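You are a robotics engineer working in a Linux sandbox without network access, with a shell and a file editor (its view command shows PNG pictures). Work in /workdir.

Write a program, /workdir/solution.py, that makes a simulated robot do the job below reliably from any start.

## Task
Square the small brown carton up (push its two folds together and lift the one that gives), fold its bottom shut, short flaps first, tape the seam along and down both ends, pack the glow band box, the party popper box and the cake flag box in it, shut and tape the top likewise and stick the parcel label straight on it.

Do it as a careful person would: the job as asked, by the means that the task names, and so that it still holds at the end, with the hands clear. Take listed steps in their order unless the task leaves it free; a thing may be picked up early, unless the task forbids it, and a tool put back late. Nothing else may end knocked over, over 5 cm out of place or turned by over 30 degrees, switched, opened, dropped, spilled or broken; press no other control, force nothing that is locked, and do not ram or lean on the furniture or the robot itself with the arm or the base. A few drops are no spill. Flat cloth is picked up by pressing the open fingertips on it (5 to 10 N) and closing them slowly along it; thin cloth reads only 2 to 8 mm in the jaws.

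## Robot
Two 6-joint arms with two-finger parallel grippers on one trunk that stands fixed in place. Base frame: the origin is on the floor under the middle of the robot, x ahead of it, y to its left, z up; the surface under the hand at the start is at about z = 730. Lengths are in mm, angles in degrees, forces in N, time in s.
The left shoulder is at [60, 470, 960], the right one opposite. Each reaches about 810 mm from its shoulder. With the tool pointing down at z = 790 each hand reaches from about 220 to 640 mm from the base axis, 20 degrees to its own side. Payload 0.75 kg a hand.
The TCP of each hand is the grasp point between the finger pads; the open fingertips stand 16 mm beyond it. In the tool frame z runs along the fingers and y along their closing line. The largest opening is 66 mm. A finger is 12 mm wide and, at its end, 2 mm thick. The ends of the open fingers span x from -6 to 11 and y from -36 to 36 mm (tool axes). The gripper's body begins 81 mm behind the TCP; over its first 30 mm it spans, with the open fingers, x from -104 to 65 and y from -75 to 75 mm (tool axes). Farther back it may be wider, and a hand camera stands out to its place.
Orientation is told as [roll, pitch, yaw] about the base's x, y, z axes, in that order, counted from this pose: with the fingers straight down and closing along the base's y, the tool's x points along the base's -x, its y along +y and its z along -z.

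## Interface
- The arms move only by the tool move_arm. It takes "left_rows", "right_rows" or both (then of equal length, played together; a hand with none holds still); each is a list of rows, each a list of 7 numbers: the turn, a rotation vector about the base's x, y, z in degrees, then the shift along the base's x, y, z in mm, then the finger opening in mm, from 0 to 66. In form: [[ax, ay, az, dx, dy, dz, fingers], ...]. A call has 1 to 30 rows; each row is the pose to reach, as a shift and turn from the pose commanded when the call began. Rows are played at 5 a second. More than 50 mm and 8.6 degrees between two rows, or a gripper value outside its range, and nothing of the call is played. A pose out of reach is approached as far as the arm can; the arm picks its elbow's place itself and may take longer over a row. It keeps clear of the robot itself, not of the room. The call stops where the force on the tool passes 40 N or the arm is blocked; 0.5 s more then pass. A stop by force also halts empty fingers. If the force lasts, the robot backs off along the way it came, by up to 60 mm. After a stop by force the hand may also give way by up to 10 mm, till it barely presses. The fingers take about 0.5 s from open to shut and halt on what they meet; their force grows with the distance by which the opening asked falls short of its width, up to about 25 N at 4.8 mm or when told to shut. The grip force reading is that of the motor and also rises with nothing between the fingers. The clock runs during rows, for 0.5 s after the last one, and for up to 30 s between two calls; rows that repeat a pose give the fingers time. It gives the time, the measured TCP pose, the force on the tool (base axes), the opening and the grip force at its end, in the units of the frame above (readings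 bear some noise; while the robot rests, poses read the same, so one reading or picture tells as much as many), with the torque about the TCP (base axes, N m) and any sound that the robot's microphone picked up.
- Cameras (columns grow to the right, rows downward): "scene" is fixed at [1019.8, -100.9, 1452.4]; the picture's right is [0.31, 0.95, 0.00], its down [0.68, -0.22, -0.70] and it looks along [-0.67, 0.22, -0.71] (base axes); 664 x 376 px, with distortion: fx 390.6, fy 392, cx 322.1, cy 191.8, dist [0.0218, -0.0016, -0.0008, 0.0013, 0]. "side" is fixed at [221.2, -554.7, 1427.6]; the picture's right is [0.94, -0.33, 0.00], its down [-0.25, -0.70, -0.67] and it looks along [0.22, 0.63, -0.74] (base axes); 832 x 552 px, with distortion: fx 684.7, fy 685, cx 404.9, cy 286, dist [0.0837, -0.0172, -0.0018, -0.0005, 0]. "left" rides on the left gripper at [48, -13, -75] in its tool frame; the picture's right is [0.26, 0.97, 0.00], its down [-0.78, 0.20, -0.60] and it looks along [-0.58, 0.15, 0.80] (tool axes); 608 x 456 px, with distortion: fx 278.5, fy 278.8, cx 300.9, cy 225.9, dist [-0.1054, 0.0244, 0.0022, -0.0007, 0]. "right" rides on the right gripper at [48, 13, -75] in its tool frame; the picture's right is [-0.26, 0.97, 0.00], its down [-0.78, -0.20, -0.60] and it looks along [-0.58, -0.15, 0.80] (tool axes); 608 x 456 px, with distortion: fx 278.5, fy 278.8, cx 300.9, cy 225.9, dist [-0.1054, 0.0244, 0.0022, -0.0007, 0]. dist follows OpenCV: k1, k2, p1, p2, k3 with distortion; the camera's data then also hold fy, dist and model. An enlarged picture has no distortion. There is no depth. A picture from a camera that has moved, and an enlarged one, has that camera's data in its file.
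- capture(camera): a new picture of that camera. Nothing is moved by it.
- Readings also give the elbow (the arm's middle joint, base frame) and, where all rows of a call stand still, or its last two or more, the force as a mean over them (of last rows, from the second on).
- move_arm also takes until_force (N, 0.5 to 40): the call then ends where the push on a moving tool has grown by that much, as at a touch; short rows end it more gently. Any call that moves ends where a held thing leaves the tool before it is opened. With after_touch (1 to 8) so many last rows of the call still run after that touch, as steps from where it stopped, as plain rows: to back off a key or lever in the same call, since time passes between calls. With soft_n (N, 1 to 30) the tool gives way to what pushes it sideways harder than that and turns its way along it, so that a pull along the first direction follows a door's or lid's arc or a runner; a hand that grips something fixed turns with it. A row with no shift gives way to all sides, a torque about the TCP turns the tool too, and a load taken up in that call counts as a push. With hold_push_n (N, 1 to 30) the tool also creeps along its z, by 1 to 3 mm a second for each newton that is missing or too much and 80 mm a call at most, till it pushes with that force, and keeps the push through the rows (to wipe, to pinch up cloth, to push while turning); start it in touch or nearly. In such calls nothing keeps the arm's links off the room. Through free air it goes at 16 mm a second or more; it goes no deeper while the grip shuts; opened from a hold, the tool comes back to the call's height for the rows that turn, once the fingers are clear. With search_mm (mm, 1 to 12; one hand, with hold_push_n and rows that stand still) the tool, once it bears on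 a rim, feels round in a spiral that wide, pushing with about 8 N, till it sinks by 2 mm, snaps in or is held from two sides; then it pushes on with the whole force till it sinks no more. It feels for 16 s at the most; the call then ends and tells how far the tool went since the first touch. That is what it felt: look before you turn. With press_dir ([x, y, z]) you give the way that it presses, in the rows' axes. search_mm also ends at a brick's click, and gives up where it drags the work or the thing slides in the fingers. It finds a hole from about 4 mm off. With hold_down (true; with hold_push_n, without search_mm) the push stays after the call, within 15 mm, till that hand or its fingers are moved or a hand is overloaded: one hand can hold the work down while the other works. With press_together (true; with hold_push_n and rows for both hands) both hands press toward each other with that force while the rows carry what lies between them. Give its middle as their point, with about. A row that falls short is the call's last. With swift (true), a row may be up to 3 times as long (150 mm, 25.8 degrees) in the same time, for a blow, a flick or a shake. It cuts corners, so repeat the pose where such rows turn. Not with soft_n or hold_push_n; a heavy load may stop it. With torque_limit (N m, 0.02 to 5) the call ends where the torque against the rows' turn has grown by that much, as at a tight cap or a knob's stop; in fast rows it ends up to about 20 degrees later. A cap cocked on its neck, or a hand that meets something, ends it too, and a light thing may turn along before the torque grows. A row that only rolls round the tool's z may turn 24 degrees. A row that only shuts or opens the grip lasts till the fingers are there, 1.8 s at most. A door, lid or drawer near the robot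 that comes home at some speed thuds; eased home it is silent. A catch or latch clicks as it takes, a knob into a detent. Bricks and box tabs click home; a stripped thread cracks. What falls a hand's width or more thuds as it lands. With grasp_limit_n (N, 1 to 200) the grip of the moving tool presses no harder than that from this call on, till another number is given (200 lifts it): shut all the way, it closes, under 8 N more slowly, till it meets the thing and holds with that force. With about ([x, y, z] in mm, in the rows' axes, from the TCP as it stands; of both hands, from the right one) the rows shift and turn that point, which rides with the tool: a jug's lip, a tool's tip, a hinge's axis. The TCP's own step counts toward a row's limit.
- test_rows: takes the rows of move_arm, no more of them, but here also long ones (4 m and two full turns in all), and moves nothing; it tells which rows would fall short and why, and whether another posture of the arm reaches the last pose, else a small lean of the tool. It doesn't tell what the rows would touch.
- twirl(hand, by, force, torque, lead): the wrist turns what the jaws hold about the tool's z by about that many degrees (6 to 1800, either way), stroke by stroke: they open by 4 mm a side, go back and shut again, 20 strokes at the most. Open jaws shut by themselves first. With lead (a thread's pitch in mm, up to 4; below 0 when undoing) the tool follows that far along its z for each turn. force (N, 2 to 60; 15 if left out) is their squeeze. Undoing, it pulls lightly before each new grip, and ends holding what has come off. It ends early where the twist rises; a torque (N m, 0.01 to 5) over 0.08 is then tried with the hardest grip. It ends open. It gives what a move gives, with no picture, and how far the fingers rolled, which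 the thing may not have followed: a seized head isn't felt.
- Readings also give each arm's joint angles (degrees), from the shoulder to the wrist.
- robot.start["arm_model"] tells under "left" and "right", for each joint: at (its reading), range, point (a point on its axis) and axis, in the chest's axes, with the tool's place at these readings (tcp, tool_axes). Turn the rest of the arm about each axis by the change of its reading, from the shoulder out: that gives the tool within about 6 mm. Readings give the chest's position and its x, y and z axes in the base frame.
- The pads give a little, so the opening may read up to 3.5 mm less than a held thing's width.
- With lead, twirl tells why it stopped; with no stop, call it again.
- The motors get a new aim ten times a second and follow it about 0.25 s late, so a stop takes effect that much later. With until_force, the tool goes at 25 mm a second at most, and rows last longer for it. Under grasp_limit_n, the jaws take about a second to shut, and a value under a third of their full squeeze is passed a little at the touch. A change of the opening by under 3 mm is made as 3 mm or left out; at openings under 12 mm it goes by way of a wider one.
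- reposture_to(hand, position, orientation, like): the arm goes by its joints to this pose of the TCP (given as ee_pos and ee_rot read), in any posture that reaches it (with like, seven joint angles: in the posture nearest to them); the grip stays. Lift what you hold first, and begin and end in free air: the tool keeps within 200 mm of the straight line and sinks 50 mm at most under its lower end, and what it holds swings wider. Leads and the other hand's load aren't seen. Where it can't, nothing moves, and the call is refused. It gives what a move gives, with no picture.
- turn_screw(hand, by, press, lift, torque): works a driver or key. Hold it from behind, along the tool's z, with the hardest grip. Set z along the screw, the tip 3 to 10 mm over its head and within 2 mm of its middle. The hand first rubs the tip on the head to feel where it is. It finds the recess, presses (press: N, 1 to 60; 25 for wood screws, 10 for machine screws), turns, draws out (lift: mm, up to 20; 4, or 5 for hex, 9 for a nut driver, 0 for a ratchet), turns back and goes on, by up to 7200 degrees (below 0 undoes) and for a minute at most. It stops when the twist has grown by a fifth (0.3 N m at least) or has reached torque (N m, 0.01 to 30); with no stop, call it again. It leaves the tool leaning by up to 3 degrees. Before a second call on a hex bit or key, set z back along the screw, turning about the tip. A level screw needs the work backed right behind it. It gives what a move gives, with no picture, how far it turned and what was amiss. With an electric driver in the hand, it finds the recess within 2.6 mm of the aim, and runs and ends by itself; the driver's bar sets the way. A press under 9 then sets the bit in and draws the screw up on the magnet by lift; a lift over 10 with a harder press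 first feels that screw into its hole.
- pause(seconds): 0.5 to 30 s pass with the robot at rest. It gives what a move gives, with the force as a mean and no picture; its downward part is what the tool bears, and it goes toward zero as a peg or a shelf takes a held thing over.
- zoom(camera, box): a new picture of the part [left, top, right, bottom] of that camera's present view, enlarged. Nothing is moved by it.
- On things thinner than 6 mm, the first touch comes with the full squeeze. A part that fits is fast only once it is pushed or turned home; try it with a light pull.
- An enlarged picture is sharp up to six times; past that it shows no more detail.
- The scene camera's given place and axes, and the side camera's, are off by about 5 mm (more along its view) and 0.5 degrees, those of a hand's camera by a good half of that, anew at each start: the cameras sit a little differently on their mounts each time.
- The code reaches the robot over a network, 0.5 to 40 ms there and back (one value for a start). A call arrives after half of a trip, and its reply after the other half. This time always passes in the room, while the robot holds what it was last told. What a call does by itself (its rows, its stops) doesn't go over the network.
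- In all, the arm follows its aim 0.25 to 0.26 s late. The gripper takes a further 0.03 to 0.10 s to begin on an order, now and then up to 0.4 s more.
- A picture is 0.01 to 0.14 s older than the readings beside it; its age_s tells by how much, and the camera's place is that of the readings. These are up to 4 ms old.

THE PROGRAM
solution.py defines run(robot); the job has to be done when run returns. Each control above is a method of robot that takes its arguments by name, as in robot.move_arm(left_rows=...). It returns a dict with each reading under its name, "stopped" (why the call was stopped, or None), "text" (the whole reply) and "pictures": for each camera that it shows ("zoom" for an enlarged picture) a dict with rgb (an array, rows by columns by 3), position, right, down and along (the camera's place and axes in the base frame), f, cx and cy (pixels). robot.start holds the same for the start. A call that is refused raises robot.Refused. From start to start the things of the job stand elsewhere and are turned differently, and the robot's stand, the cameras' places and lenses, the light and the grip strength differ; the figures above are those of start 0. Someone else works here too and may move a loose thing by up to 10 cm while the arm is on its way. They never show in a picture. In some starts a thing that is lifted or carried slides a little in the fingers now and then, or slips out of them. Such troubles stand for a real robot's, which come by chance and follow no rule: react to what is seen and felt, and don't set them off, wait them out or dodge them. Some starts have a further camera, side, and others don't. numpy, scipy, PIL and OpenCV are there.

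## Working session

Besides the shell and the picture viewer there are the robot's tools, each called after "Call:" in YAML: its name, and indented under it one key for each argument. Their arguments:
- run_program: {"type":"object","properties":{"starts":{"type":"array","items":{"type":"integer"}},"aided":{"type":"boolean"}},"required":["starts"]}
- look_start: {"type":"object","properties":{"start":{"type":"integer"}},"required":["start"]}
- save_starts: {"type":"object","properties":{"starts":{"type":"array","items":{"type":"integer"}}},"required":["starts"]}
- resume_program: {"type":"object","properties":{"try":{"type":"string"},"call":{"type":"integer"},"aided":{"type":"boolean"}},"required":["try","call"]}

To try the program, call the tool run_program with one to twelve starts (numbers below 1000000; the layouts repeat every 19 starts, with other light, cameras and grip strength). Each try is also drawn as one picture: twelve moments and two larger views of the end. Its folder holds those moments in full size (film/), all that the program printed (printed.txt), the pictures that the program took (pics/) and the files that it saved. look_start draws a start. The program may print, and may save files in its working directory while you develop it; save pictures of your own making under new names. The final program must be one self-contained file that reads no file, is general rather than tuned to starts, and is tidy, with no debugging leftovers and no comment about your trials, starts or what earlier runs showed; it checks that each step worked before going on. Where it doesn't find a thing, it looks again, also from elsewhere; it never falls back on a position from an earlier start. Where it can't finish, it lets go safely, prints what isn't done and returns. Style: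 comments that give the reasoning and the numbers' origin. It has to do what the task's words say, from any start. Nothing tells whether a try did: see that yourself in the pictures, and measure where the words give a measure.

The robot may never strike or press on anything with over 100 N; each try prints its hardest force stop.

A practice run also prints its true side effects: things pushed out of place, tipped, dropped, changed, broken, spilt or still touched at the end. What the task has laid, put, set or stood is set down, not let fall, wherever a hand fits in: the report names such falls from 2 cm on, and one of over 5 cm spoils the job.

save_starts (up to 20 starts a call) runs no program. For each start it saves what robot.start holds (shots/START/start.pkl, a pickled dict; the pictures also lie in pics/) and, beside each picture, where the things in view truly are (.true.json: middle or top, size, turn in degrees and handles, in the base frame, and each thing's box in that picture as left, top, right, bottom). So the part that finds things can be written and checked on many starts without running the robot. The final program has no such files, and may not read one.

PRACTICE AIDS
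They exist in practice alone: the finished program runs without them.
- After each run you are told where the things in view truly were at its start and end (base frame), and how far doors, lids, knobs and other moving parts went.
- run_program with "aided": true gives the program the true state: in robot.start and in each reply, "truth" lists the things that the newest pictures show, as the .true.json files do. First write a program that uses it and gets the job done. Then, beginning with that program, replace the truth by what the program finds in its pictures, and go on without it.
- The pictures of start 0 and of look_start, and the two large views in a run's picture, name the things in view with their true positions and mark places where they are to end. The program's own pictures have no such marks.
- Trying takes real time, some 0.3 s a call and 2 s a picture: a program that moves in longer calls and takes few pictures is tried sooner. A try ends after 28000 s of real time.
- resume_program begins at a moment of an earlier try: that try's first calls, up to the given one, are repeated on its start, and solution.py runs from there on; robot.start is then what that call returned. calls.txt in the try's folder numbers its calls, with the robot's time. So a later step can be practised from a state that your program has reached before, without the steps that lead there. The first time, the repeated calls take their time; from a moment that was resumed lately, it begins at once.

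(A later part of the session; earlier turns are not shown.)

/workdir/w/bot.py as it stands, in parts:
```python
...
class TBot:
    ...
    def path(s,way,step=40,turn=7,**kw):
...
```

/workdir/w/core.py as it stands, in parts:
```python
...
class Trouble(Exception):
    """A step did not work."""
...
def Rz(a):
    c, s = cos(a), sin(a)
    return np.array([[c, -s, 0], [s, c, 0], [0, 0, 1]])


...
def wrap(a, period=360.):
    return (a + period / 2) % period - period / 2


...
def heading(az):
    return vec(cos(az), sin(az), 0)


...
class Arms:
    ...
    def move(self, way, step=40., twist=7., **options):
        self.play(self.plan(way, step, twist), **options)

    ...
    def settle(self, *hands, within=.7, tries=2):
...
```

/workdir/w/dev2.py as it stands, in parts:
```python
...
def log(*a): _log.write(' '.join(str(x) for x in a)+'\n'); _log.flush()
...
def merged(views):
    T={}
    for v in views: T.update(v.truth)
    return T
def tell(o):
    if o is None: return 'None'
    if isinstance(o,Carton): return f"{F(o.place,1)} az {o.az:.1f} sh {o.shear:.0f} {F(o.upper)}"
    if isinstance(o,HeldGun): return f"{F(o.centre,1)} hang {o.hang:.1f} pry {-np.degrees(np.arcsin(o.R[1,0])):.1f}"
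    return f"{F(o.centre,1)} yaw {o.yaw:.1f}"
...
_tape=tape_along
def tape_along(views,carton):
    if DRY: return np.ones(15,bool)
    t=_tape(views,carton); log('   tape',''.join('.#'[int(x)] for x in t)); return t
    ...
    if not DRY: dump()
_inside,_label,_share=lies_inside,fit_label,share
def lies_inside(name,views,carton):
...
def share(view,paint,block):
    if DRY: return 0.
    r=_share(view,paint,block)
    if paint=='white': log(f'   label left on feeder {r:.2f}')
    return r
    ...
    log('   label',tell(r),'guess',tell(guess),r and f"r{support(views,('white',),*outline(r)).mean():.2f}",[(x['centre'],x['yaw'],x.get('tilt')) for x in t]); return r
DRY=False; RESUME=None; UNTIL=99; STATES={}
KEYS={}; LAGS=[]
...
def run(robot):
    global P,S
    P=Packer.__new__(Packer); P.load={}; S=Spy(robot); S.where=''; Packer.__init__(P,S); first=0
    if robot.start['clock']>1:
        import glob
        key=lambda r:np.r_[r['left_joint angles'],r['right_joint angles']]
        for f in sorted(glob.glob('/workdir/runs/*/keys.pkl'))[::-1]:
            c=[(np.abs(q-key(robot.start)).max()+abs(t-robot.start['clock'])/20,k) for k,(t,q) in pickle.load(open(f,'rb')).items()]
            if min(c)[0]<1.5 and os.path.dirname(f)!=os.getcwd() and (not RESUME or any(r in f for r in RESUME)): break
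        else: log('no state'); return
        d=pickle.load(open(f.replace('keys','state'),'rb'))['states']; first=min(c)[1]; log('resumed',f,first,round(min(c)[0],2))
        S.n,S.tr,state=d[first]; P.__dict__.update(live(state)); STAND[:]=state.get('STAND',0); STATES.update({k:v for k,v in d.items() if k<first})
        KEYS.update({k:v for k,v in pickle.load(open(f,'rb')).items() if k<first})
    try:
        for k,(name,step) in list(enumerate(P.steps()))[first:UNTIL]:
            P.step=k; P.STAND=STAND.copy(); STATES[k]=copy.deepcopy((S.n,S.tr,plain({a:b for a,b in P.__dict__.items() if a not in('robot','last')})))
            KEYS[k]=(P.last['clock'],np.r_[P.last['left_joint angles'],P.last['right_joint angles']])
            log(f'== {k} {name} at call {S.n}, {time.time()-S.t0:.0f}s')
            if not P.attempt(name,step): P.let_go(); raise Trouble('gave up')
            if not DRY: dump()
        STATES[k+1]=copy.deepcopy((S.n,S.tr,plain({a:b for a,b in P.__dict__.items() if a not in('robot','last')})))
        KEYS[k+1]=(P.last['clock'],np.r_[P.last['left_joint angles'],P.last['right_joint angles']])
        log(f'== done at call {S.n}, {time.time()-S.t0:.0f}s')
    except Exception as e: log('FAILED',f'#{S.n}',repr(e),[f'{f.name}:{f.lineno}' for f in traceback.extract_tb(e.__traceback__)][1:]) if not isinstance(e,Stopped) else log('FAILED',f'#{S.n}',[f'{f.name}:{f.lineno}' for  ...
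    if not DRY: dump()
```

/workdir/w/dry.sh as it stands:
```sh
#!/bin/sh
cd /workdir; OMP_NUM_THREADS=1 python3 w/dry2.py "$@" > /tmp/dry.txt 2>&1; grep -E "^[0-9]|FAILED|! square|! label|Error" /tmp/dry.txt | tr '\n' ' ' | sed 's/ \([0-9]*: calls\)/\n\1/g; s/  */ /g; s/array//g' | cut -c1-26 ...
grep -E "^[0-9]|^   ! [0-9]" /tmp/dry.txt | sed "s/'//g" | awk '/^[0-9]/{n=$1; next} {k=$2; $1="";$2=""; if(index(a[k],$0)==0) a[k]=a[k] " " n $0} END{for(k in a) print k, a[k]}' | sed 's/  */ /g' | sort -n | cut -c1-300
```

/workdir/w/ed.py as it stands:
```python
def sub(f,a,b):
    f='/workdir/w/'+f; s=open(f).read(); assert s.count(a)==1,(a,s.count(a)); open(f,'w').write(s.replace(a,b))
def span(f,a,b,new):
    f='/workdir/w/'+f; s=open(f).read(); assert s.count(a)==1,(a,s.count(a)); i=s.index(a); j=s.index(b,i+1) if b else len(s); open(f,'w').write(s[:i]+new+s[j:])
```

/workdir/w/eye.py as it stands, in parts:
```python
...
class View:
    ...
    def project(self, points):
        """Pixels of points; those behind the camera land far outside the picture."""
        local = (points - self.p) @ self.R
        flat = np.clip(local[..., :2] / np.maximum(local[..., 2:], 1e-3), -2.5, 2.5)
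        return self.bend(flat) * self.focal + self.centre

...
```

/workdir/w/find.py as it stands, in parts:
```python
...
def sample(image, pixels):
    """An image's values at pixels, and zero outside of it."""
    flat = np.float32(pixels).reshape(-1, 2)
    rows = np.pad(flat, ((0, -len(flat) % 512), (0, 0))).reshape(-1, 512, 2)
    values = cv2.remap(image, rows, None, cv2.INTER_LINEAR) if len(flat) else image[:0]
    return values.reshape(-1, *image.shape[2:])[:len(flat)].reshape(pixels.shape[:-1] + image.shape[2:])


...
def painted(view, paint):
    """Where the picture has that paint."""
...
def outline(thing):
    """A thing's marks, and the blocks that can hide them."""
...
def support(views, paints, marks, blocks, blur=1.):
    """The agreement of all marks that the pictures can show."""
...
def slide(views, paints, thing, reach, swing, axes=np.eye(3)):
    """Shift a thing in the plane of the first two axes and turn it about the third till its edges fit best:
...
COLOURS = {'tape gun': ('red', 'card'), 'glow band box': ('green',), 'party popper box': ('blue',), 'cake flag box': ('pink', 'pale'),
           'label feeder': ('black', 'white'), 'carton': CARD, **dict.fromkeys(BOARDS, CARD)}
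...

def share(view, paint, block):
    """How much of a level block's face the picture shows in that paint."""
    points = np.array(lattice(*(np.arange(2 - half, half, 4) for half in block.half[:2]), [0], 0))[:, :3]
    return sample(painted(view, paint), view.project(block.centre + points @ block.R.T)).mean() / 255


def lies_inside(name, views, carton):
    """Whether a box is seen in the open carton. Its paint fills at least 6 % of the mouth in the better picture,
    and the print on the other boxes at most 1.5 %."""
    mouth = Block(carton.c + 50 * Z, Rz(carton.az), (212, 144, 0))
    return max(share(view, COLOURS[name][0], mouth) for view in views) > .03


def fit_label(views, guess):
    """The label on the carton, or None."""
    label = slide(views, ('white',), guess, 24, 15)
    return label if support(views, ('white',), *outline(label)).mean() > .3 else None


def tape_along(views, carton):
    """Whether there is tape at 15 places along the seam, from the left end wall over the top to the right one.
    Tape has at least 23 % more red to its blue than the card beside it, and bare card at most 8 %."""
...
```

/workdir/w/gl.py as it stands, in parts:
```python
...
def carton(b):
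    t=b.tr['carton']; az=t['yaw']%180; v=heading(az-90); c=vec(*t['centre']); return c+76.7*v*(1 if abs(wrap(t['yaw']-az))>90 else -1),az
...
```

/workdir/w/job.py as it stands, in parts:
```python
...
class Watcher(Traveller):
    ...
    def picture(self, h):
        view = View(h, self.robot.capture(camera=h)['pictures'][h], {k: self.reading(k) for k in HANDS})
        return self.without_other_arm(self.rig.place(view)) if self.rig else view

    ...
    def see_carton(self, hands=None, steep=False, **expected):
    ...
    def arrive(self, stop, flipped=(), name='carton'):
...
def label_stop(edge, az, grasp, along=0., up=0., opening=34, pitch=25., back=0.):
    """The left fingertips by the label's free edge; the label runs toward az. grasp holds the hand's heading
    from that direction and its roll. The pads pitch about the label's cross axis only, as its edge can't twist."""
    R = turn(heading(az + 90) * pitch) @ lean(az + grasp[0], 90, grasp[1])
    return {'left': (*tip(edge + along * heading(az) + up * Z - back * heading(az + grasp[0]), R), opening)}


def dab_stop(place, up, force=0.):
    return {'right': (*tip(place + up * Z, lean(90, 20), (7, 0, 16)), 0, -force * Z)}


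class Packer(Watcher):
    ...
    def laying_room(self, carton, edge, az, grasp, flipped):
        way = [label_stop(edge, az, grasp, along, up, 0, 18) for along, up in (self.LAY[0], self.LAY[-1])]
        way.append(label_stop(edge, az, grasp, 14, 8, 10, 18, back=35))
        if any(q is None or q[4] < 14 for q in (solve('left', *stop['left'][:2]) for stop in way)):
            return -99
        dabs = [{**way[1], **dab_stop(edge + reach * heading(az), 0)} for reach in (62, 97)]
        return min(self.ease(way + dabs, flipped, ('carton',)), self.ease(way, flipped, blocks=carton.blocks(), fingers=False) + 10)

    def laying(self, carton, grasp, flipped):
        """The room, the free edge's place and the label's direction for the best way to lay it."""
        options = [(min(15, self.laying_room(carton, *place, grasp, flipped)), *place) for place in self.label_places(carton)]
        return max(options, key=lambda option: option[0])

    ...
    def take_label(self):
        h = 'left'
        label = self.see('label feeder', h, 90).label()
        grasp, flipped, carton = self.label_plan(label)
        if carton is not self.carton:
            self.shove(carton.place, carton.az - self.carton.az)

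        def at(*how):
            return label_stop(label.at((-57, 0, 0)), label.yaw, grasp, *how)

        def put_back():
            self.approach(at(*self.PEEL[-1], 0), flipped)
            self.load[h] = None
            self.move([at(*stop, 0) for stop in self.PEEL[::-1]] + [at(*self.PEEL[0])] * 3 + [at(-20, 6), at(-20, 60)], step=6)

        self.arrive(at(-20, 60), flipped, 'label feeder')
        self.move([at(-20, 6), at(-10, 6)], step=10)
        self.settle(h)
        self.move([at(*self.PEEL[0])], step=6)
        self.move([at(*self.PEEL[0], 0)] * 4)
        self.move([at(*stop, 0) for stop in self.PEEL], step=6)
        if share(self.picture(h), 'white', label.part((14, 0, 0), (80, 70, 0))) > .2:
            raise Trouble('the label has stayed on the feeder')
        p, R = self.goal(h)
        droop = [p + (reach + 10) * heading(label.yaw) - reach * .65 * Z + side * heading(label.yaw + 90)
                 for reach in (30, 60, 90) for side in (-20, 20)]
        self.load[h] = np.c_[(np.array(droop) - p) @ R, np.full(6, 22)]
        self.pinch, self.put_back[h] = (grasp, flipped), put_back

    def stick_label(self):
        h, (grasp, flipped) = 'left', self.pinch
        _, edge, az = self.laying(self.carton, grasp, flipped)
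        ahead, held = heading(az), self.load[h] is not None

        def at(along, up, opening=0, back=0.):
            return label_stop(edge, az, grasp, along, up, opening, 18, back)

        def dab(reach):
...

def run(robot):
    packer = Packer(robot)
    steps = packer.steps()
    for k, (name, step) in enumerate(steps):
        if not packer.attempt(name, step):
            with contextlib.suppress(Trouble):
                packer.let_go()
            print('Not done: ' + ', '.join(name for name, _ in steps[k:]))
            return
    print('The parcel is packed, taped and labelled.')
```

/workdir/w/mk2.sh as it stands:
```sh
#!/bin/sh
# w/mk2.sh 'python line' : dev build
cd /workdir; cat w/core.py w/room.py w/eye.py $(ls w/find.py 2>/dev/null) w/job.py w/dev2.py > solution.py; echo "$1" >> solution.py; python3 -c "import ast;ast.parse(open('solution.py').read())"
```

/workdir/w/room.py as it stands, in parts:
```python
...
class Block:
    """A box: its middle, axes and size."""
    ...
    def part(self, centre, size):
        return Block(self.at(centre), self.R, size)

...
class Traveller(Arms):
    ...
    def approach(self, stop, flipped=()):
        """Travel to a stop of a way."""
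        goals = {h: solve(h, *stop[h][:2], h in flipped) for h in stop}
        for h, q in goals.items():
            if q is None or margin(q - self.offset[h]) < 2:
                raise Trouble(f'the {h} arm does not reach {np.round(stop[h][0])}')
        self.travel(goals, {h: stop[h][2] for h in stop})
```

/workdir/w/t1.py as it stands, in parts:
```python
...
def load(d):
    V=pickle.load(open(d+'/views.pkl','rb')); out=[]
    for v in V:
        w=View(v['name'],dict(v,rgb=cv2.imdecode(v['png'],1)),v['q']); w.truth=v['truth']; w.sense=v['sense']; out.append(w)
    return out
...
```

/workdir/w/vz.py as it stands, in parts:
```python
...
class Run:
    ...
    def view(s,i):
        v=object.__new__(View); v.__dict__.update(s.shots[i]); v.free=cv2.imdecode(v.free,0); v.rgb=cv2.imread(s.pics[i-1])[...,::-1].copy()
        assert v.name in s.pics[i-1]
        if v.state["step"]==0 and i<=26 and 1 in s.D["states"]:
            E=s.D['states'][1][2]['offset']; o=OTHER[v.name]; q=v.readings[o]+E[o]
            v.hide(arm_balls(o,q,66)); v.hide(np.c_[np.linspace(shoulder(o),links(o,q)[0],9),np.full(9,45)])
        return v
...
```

View /workdir/w/m1.png

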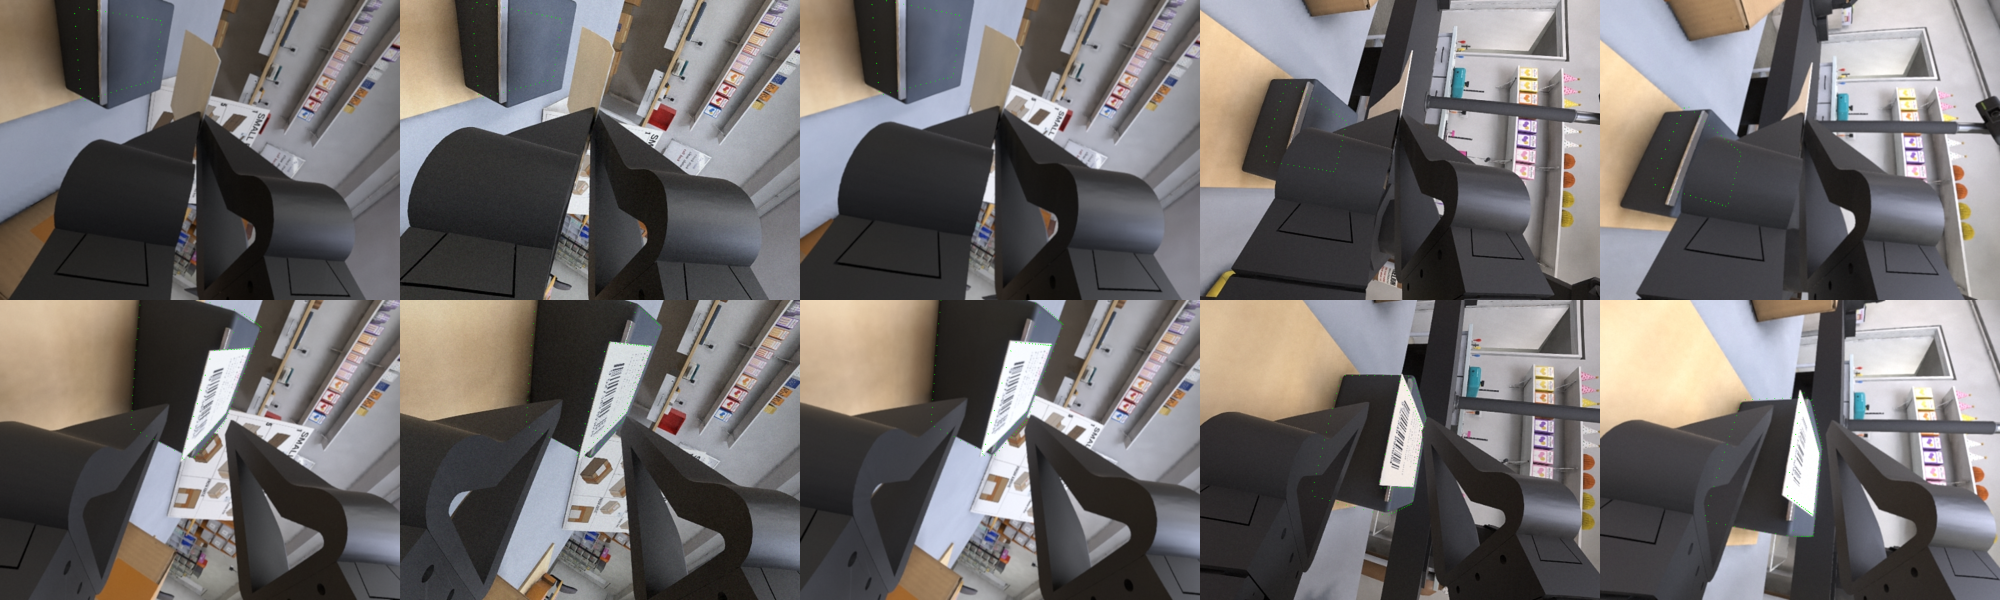

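```bash
cd /workdir/w; cat > /tmp/p2.py <<'E'
import sys; sys.path.insert(0,'/workdir/w')
from ed import sub, span
span('find.py',"def share(view, paint, block):","def tape_along(",'''def lies_inside(name, views, carton):
    """Whether a box is seen in the open carton. Its paint fills at least 6 % of the mouth in the better picture,
    and the print on the other boxes at most 1.5 %."""
    mouth = np.array([carton.c + a * carton.u + b * carton.v + 50 * Z for a in range(-104, 105, 4) for b in range(-70, 71, 4)])
    return max(sample(painted(view, COLOURS[name][0]), view.project(mouth)).mean() for view in views) > .03 * 255


def fit_label(views, guess, reach):
    """The label within reach of a guess, or None. One edge alone would give a support of 0.35."""
    label = slide(views, ('white',), guess, reach, reach / 2)
    found = support(views, ('white',), *outline(label))
    return label if found.sum() > .45 * max(len(found), 25) else None


''')
sub('job.py',"if share(self.picture(h), 'white', label.part((14, 0, 0), (80, 70, 0))) > .2:","if fit_label([self.picture(h)], label, 5):")
span('job.py',"    def stick_label(self):","def run(robot):",'''    def see_label(self):
        _, edge, az = self.laying(self.carton, *self.pinch)
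        return fit_label(self.see_carton(steep=True), Block(edge + 57 * heading(az), Rz(az), (114, 76, .2)), 24)

    def stick_label(self):
        h = 'left'
        laid = self.load[h] is None and self.see_label()
        if self.load[h] is None and not laid:
            self.take_label()
        grasp, flipped = self.pinch
        edge, az = (laid.at((-57, 0, 0)), laid.yaw) if laid else self.laying(self.carton, grasp, flipped)[1:]

        def at(along, up, opening=0, back=0.):
            return label_stop(edge, az, grasp, along, up, opening, 18, back)

        def over(reach, up, force=0.):
            return dab_stop(edge + reach * heading(az), up, force)

        def dab(reach):
            self.move([over(reach, 12), over(reach, 0, 3), over(reach, 0, 8), over(reach, 12)], step=6)

        if not laid:
            self.arrive(at(*self.LAY[0]), flipped)
            self.move([at(*self.LAY[1])], step=10)
            self.settle(h)
            self.load[h] = None
            self.move([at(*stop) for stop in self.LAY[2:]], step=4)
        self.approach(over(97, 50))
        dab(97)
        dab(62)
        if not laid:
            self.move([at(14, 8, 10)] * 3 + [at(14, 8, 10, 35)], step=4)
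            self.move([at(14, 50, 10, 90)], step=15)
        dab(17)
        self.move([over(17, 70)])
        laid = self.see_label()
        if not laid or abs(wrap(laid.yaw - self.carton.az, 180)) > 6:
            raise Trouble('the label does not lie straight on the carton')


''')
span('dev2.py',"_inside,_label,_share=","DRY=False;",'''_inside,_label=lies_inside,fit_label
def lies_inside(name,views,carton):
    if DRY: return True
    r=_inside(name,views,carton); log('   inside',r); return r
def fit_label(views,guess,reach):
    if DRY: return guess if reach>9 else None
    r=_label(views,guess,reach); t=[x for k,x in merged(views).items() if 'label' in k and 'feeder' not in k]
    log('   label',tell(r),'guess',tell(guess),r and f"r{support(views,('white',),*outline(r)).mean():.2f}",[(x['centre'],x['yaw'],x.get('tilt')) for x in t]); return r
''')
E
python3 /tmp/p2.py && ./mk2.sh pass && time timeout 570 ./dry.sh 0 1 3 4 5 6 7 8 9 10
```

```text
0: calls 184 pics 57 robot 314s cpu 5s ! square [372,40] az 84.0 sh 2 120 20 FAILED #184 TypeError('Spy.__getattr__.<locals>.call() takes 0 positional arguments but 1 was given') ['deepcopy:137', '_deepcopy_tuple:202', 'deepcopy:137', '_deepcopy_dict:222', 'de
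1: calls 174 pics 53 robot 301s cpu 5s ! square [430,30] az 90.0 sh 2 100 13 FAILED #174 TypeError('Spy.__getattr__.<locals>.call() takes 0 positional arguments but 1 was given') ['deepcopy:137', '_deepcopy_tuple:202', 'deepcopy:137', '_deepcopy_dict:222', 'de
3: calls 184 pics 57 robot 312s cpu 5s ! square [348,25] az 87.0 sh 2 100 21 FAILED #184 TypeError('Spy.__getattr__.<locals>.call() takes 0 positional arguments but 1 was given') ['deepcopy:137', '_deepcopy_tuple:202', 'deepcopy:137', '_deepcopy_dict:222', 'de
4: calls 184 pics 57 robot 314s cpu 5s ! square [396,10] az 105.0 sh 2 100 14 FAILED #184 TypeError('Spy.__getattr__.<locals>.call() takes 0 positional arguments but 1 was given') ['deepcopy:137', '_deepcopy_tuple:202', 'deepcopy:137', '_deepcopy_dict:222', 'd
5: calls 184 pics 57 robot 313s cpu 5s ! square [460,25] az 93.0 sh 2 100 9 FAILED #184 TypeError('Spy.__getattr__.<locals>.call() takes 0 positional arguments but 1 was given') ['deepcopy:137', '_deepcopy_tuple:202', 'deepcopy:137', '_deepcopy_dict:222', 'dee
6: calls 182 pics 57 robot 304s cpu 5s ! square [412,20] az 72.0 sh 2 100 6 FAILED #182 TypeError('Spy.__getattr__.<locals>.call() takes 0 positional arguments but 1 was given') ['deepcopy:137', '_deepcopy_tuple:202', 'deepcopy:137', '_deepcopy_dict:222', 'dee
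7: calls 184 pics 57 robot 312s cpu 5s ! square [356,35] az 90.0 sh 2 100 5 FAILED #184 TypeError('Spy.__getattr__.<locals>.call() takes 0 positional arguments but 1 was given') ['deepcopy:137', '_deepcopy_tuple:202', 'deepcopy:137', '_deepcopy_dict:222', 'dee
8: calls 182 pics 57 robot 300s cpu 5s ! square [388,30] az 108.0 sh 2 100 5 FAILED #182 TypeError('Spy.__getattr__.<locals>.call() takes 0 positional arguments but 1 was given') ['deepcopy:137', '_deepcopy_tuple:202', 'deepcopy:137', '_deepcopy_dict:222', 'de
9: calls 184 pics 57 robot 313s cpu 5s ! square [388,50] az 72.0 sh 2 100 12 FAILED #184 TypeError('Spy.__getattr__.<locals>.call() takes 0 positional arguments but 1 was given') ['deepcopy:137', '_deepcopy_tuple:202', 'deepcopy:137', '_deepcopy_dict:222', 'de
10: calls 184 pics 57 robot 313s cpu 5s ! square [364,5] az 102.0 sh 2 100 14 FAILED #184 TypeError('Spy.__getattr__.<locals>.call() takes 0 positional arguments but 1 was given') ['deepcopy:137', '_deepcopy_tuple:202', 'deepcopy:137', '_deepcopy_dict:222', 'd

0:calibrate:1223 1: {r reach: -8} 4: {r reach: -6} 6: {r reach: 2}
1:pinch_folds:1552 5: {r tape gun: 7, r tape gun board: 7} 6: {l party popper box: 5, l label feeder: 5, r tape gun board: 3} 7: {l party popper box: 2, l label feeder: 3, l order board: 8, r glow band box: 2} 8: {l party popper box: 6, r tape gun: 4, r tape gun board: 6}
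1:pinch_folds:1556 6: {l party popper box: 5, l label feeder: 5, r tape gun board: 5} 6: {l party popper box: 5, l label feeder: 5} 7: {l party popper box: 1, l label feeder: 3, l order board: 7, r glow band box: 3} 7: {l party popper box: 1, l label feeder: 3, l order board: 7} 8: {l party popper b
1:pinch_folds:1558 6: {l party popper box: 5, l label feeder: 5} 7: {l party popper box: 1, l label feeder: 3, l order board: 7} 8: {l party popper box: 6}
1:pinch_folds:1563 6: {l party popper box: 4, l label feeder: 5} 7: {l party popper box: 1, l label feeder: 3, l order board: 7} 8: {l party popper box: 5}
1:push_open:1583 5: {l order board: 3} 6: {l party popper box: 4, l label feeder: 5} 6: {l order board: 5} 7: {l party popper box: 1, l label feeder: 3, l order board: 7} 7: {l party popper box: 6} 7: {l order board: 2} 8: {l party popper box: 5} 9: {l order board: 7}
1:push_open:1586 5: {l party popper box: 0, l order board: 6} 6: {l party popper box: 4, l order board: 6} 7: {l party popper box: -9, l order board: 6} 8: {l order board: 6} 9: {l party popper box: 7, l order board: 6}
2:roll:1606 8: {r tape gun: 1}
2:roll:1608 8: {r tape gun: 1}
real	0m28.900s
user	0m47.001s
sys	0m0.259s
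```

```bash
cd /workdir/w; sed -i "s/not in('robot','last')/not in('robot','last','put_back')/g" dev2.py; ./mk2.sh pass; sed -n 1586p ../solution.py; time timeout 570 ./dry.sh | grep -v pinch_folds
```

```text
        self.move([plan.left(90, 12, 8), plan.left(90, 54, 175), plan.top(104, up=20)], step=20)
0: calls 570 pics 153 robot 1020s cpu 9s ! square [372,40] az 84.0 sh 2 120 20 ! label (0, 90) ['left'] [350,0] az 84.0 sh (15, np.float64(264.0))
1: calls 559 pics 149 robot 1006s cpu 9s ! square [430,30] az 90.0 sh 2 100 13 ! label (0, 90) ['left'] [350,0] az 84.0 sh (15, np.float64(264.0))
2: calls 563 pics 153 robot 969s cpu 9s ! square [356,60] az 87.0 sh 2 120 19 ! label (0, 90) ['left'] [350,0] az 84.0 sh (15, np.float64(264.0))
3: calls 570 pics 153 robot 1013s cpu 9s ! square [348,25] az 87.0 sh 2 100 21 ! label (0, 90) ['left'] [350,0] az 84.0 sh (15, np.float64(264.0))
4: calls 569 pics 153 robot 1015s cpu 10s ! square [396,10] az 105.0 sh 2 100 14 ! label (0, 90) ['left'] [350,0] az 84.0 sh (15, np.float64(264.0))
5: calls 578 pics 157 robot 1035s cpu 9s ! square [460,25] az 93.0 sh 2 100 9 ! label (45, 90) [] [380,10] az 70.0 s (15, 250)
6: calls 572 pics 157 robot 998s cpu 9s ! square [412,20] az 72.0 sh 2 100 6 ! label (45, 90) [] [380,10] az 70.0 s (15, 250)
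7: calls 570 pics 153 robot 1016s cpu 9s ! square [356,35] az 90.0 sh 2 100 5 ! label (0, 90) ['left'] [350,0] az 84.0 sh (15, np.float64(264.0))
8: calls 564 pics 153 robot 968s cpu 9s ! square [388,30] az 108.0 sh 2 100 5 ! label (0, 90) ['left'] [350,0] az 84.0 sh (15, np.float64(264.0))
9: calls 577 pics 157 robot 1029s cpu 9s ! square [388,50] az 72.0 sh 2 100 12 ! label (70, -90) [] [380,10] az 50.0 s (15, 230)
10: calls 570 pics 153 robot 1015s cpu 9s ! square [364,5] az 102.0 sh 2 100 14 ! label (0, 90) ['left'] [350,0] az 84.0 sh (15, np.float64(264.0))
11: calls 556 pics 153 robot 950s cpu 9s ! square [380,-15] az 87.0 sh 2 100 20 ! label (0, 90) ['left'] [350,0] az 84.0 sh (15, np.float64(264.0))
12: calls 569 pics 153 robot 1012s cpu 9s ! square [380,45] az 96.0 sh 2 100 14 ! label (0, 90) ['left'] [350,0] az 84.0 sh (15, np.float64(264.0))
13: calls 570 pics 153 robot 1013s cpu 9s ! square [388,30] az 90.0 sh 2 100 7 ! label (0, 90) ['left'] [350,0] az 84.0 sh (15, np.float64(264.0))
14: calls 569 pics 153 robot 1013s cpu 9s ! square [348,40] az 93.0 sh 2 100 20 ! label (0, 90) ['left'] [350,0] az 84.0 sh (15, np.float64(264.0))
15: calls 563 pics 153 robot 972s cpu 8s ! square [364,50] az 105.0 sh 2 140 13 ! label (0, 90) ['left'] [350,0] az 84.0 sh (15, np.float64(264.0))
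16: calls 578 pics 157 robot 1034s cpu 10s ! square [444,5] az 84.0 sh 2 [ 100 12 ! label (60, 90) [] [380,10] az 50.0 s (15, 230)
17: calls 570 pics 153 robot 1019s cpu 9s ! square [420,45] az 108.0 sh 2 140 17 ! label (0, 90) ['left'] [350,0] az 84.0 sh (15, np.float64(264.0))
18: calls 570 pics 153 robot 1016s cpu 9s ! square [372,20] az 84.0 sh 2 100 20 ! label (0, 90) ['left'] [350,0] az 84.0 sh (15, np.float64(264.0)) 

0:calibrate:1223 1: {r reach: -8} 4: {r reach: -6} 6: {r reach: 2} 17: {r reach: 5}
1:push_open:1583 5: {l order board: 3} 6: {l party popper box: 4, l label feeder: 5} 6: {l order board: 5} 7: {l party popper box: 1, l label feeder: 3, l order board: 7} 7: {l party popper box: 6} 7: {l order board: 2} 8: {l party popper box: 5} 9: {l order board: 7} 13: {l party popper box: 8, l o
1:push_open:1586 5: {l party popper box: 0, l order board: 6} 6: {l party popper box: 4, l order board: 6} 7: {l party popper box: -9, l order board: 6} 8: {l order board: 6} 9: {l party popper box: 7, l order board: 6} 13: {l party popper box: -4, l order board: 6} 16: {l party popper box: 2, l ord
1:push_open:1590 16: {l reach: 4}
2:roll:1606 8: {r tape gun: 1}
2:roll:1608 8: {r tape gun: 1}
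7:strip:1895 0: {r joints: 7}
8:roll:1610 4: {l label feeder: 4} 10: {l label feeder: 1} 11: {l label feeder: 7}
8:set_upright:1648 0: {l reach: 1}
11:pack:1945 0: {l label feeder: 7} 10: {l label feeder: 6}
11:pack:1971 0: {l reach: 6}
11:pack:1976 0: {l reach: 6}
12:pack:1940 10: {l stand: 3}
12:pack:1945 10: {l stand: -5}
12:pack:1946 10: {l stand: -5}
12:pack:1947 10: {l stand: -5}
16:shove:1671 0: {l q4: 7} 0: {r q4: 6}
19:dab:2067 9: {r reach: 4}
19:see_carton:1291 9: {r reach: -3}
19:stick_label:2082 9: {r reach: -8} 16: {r reach: 6}
real	1m29.304s
user	2m47.536s
sys	0m0.789s
```

```bash
cd /workdir/w; cat > /tmp/p3.py <<'E'
import sys; sys.path.insert(0,'/workdir/w')
from ed import sub, span
sub('job.py',"""for reach in (62, 97)]
""","""for reach in (62, 97)]
        dabs += [dab_stop(edge + reach * heading(az), 50) for reach in (17, 97)]
""")
sub('job.py',"self.move([over(17, 70)])","self.move([over(17, 50)])")
E
python3 /tmp/p3.py; ./mk2.sh pass; timeout 570 ./dry.sh 5 6 9 16 | grep -v -E "pinch_folds|push_open"
```

```text
5: calls 578 pics 157 robot 1035s cpu 9s ! square [460,25] az 93.0 sh 2 100 9 ! label (45, 90) [] [380,10] az 70.0 s (15, 250)
6: calls 572 pics 157 robot 998s cpu 9s ! square [412,20] az 72.0 sh 2 100 6 ! label (45, 90) [] [380,10] az 70.0 s (15, 250)
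9: calls 576 pics 157 robot 1026s cpu 9s ! square [388,50] az 72.0 sh 2 100 12 ! label (60, -90) [] [380,10] az 50.0 s (5.974355870759837, 230)
16: calls 549 pics 149 robot 973s cpu 11s ! square [444,5] az 84.0 sh 2 [ 100 12 ! label (45, -90) [] [350,0] az 84.0 sh (np.float64(1.6323124312859054), np.float64(264.0)) FAILED #549 Trouble('there is no free way for the arms') ['attempt:1484', 'print:2238',

0:calibrate:1223 5: {r reach: -6} 6: {r reach: 2}
7:strip:1895 5: {r joints: 7}
8:set_upright:1648 5: {l reach: 1}
11:pack:1945 5: {l label feeder: 7}
11:pack:1971 5: {l reach: 6}
11:pack:1976 5: {l reach: 6}
16:shove:1671 5: {l q4: 7} 5: {r q4: 6}
```

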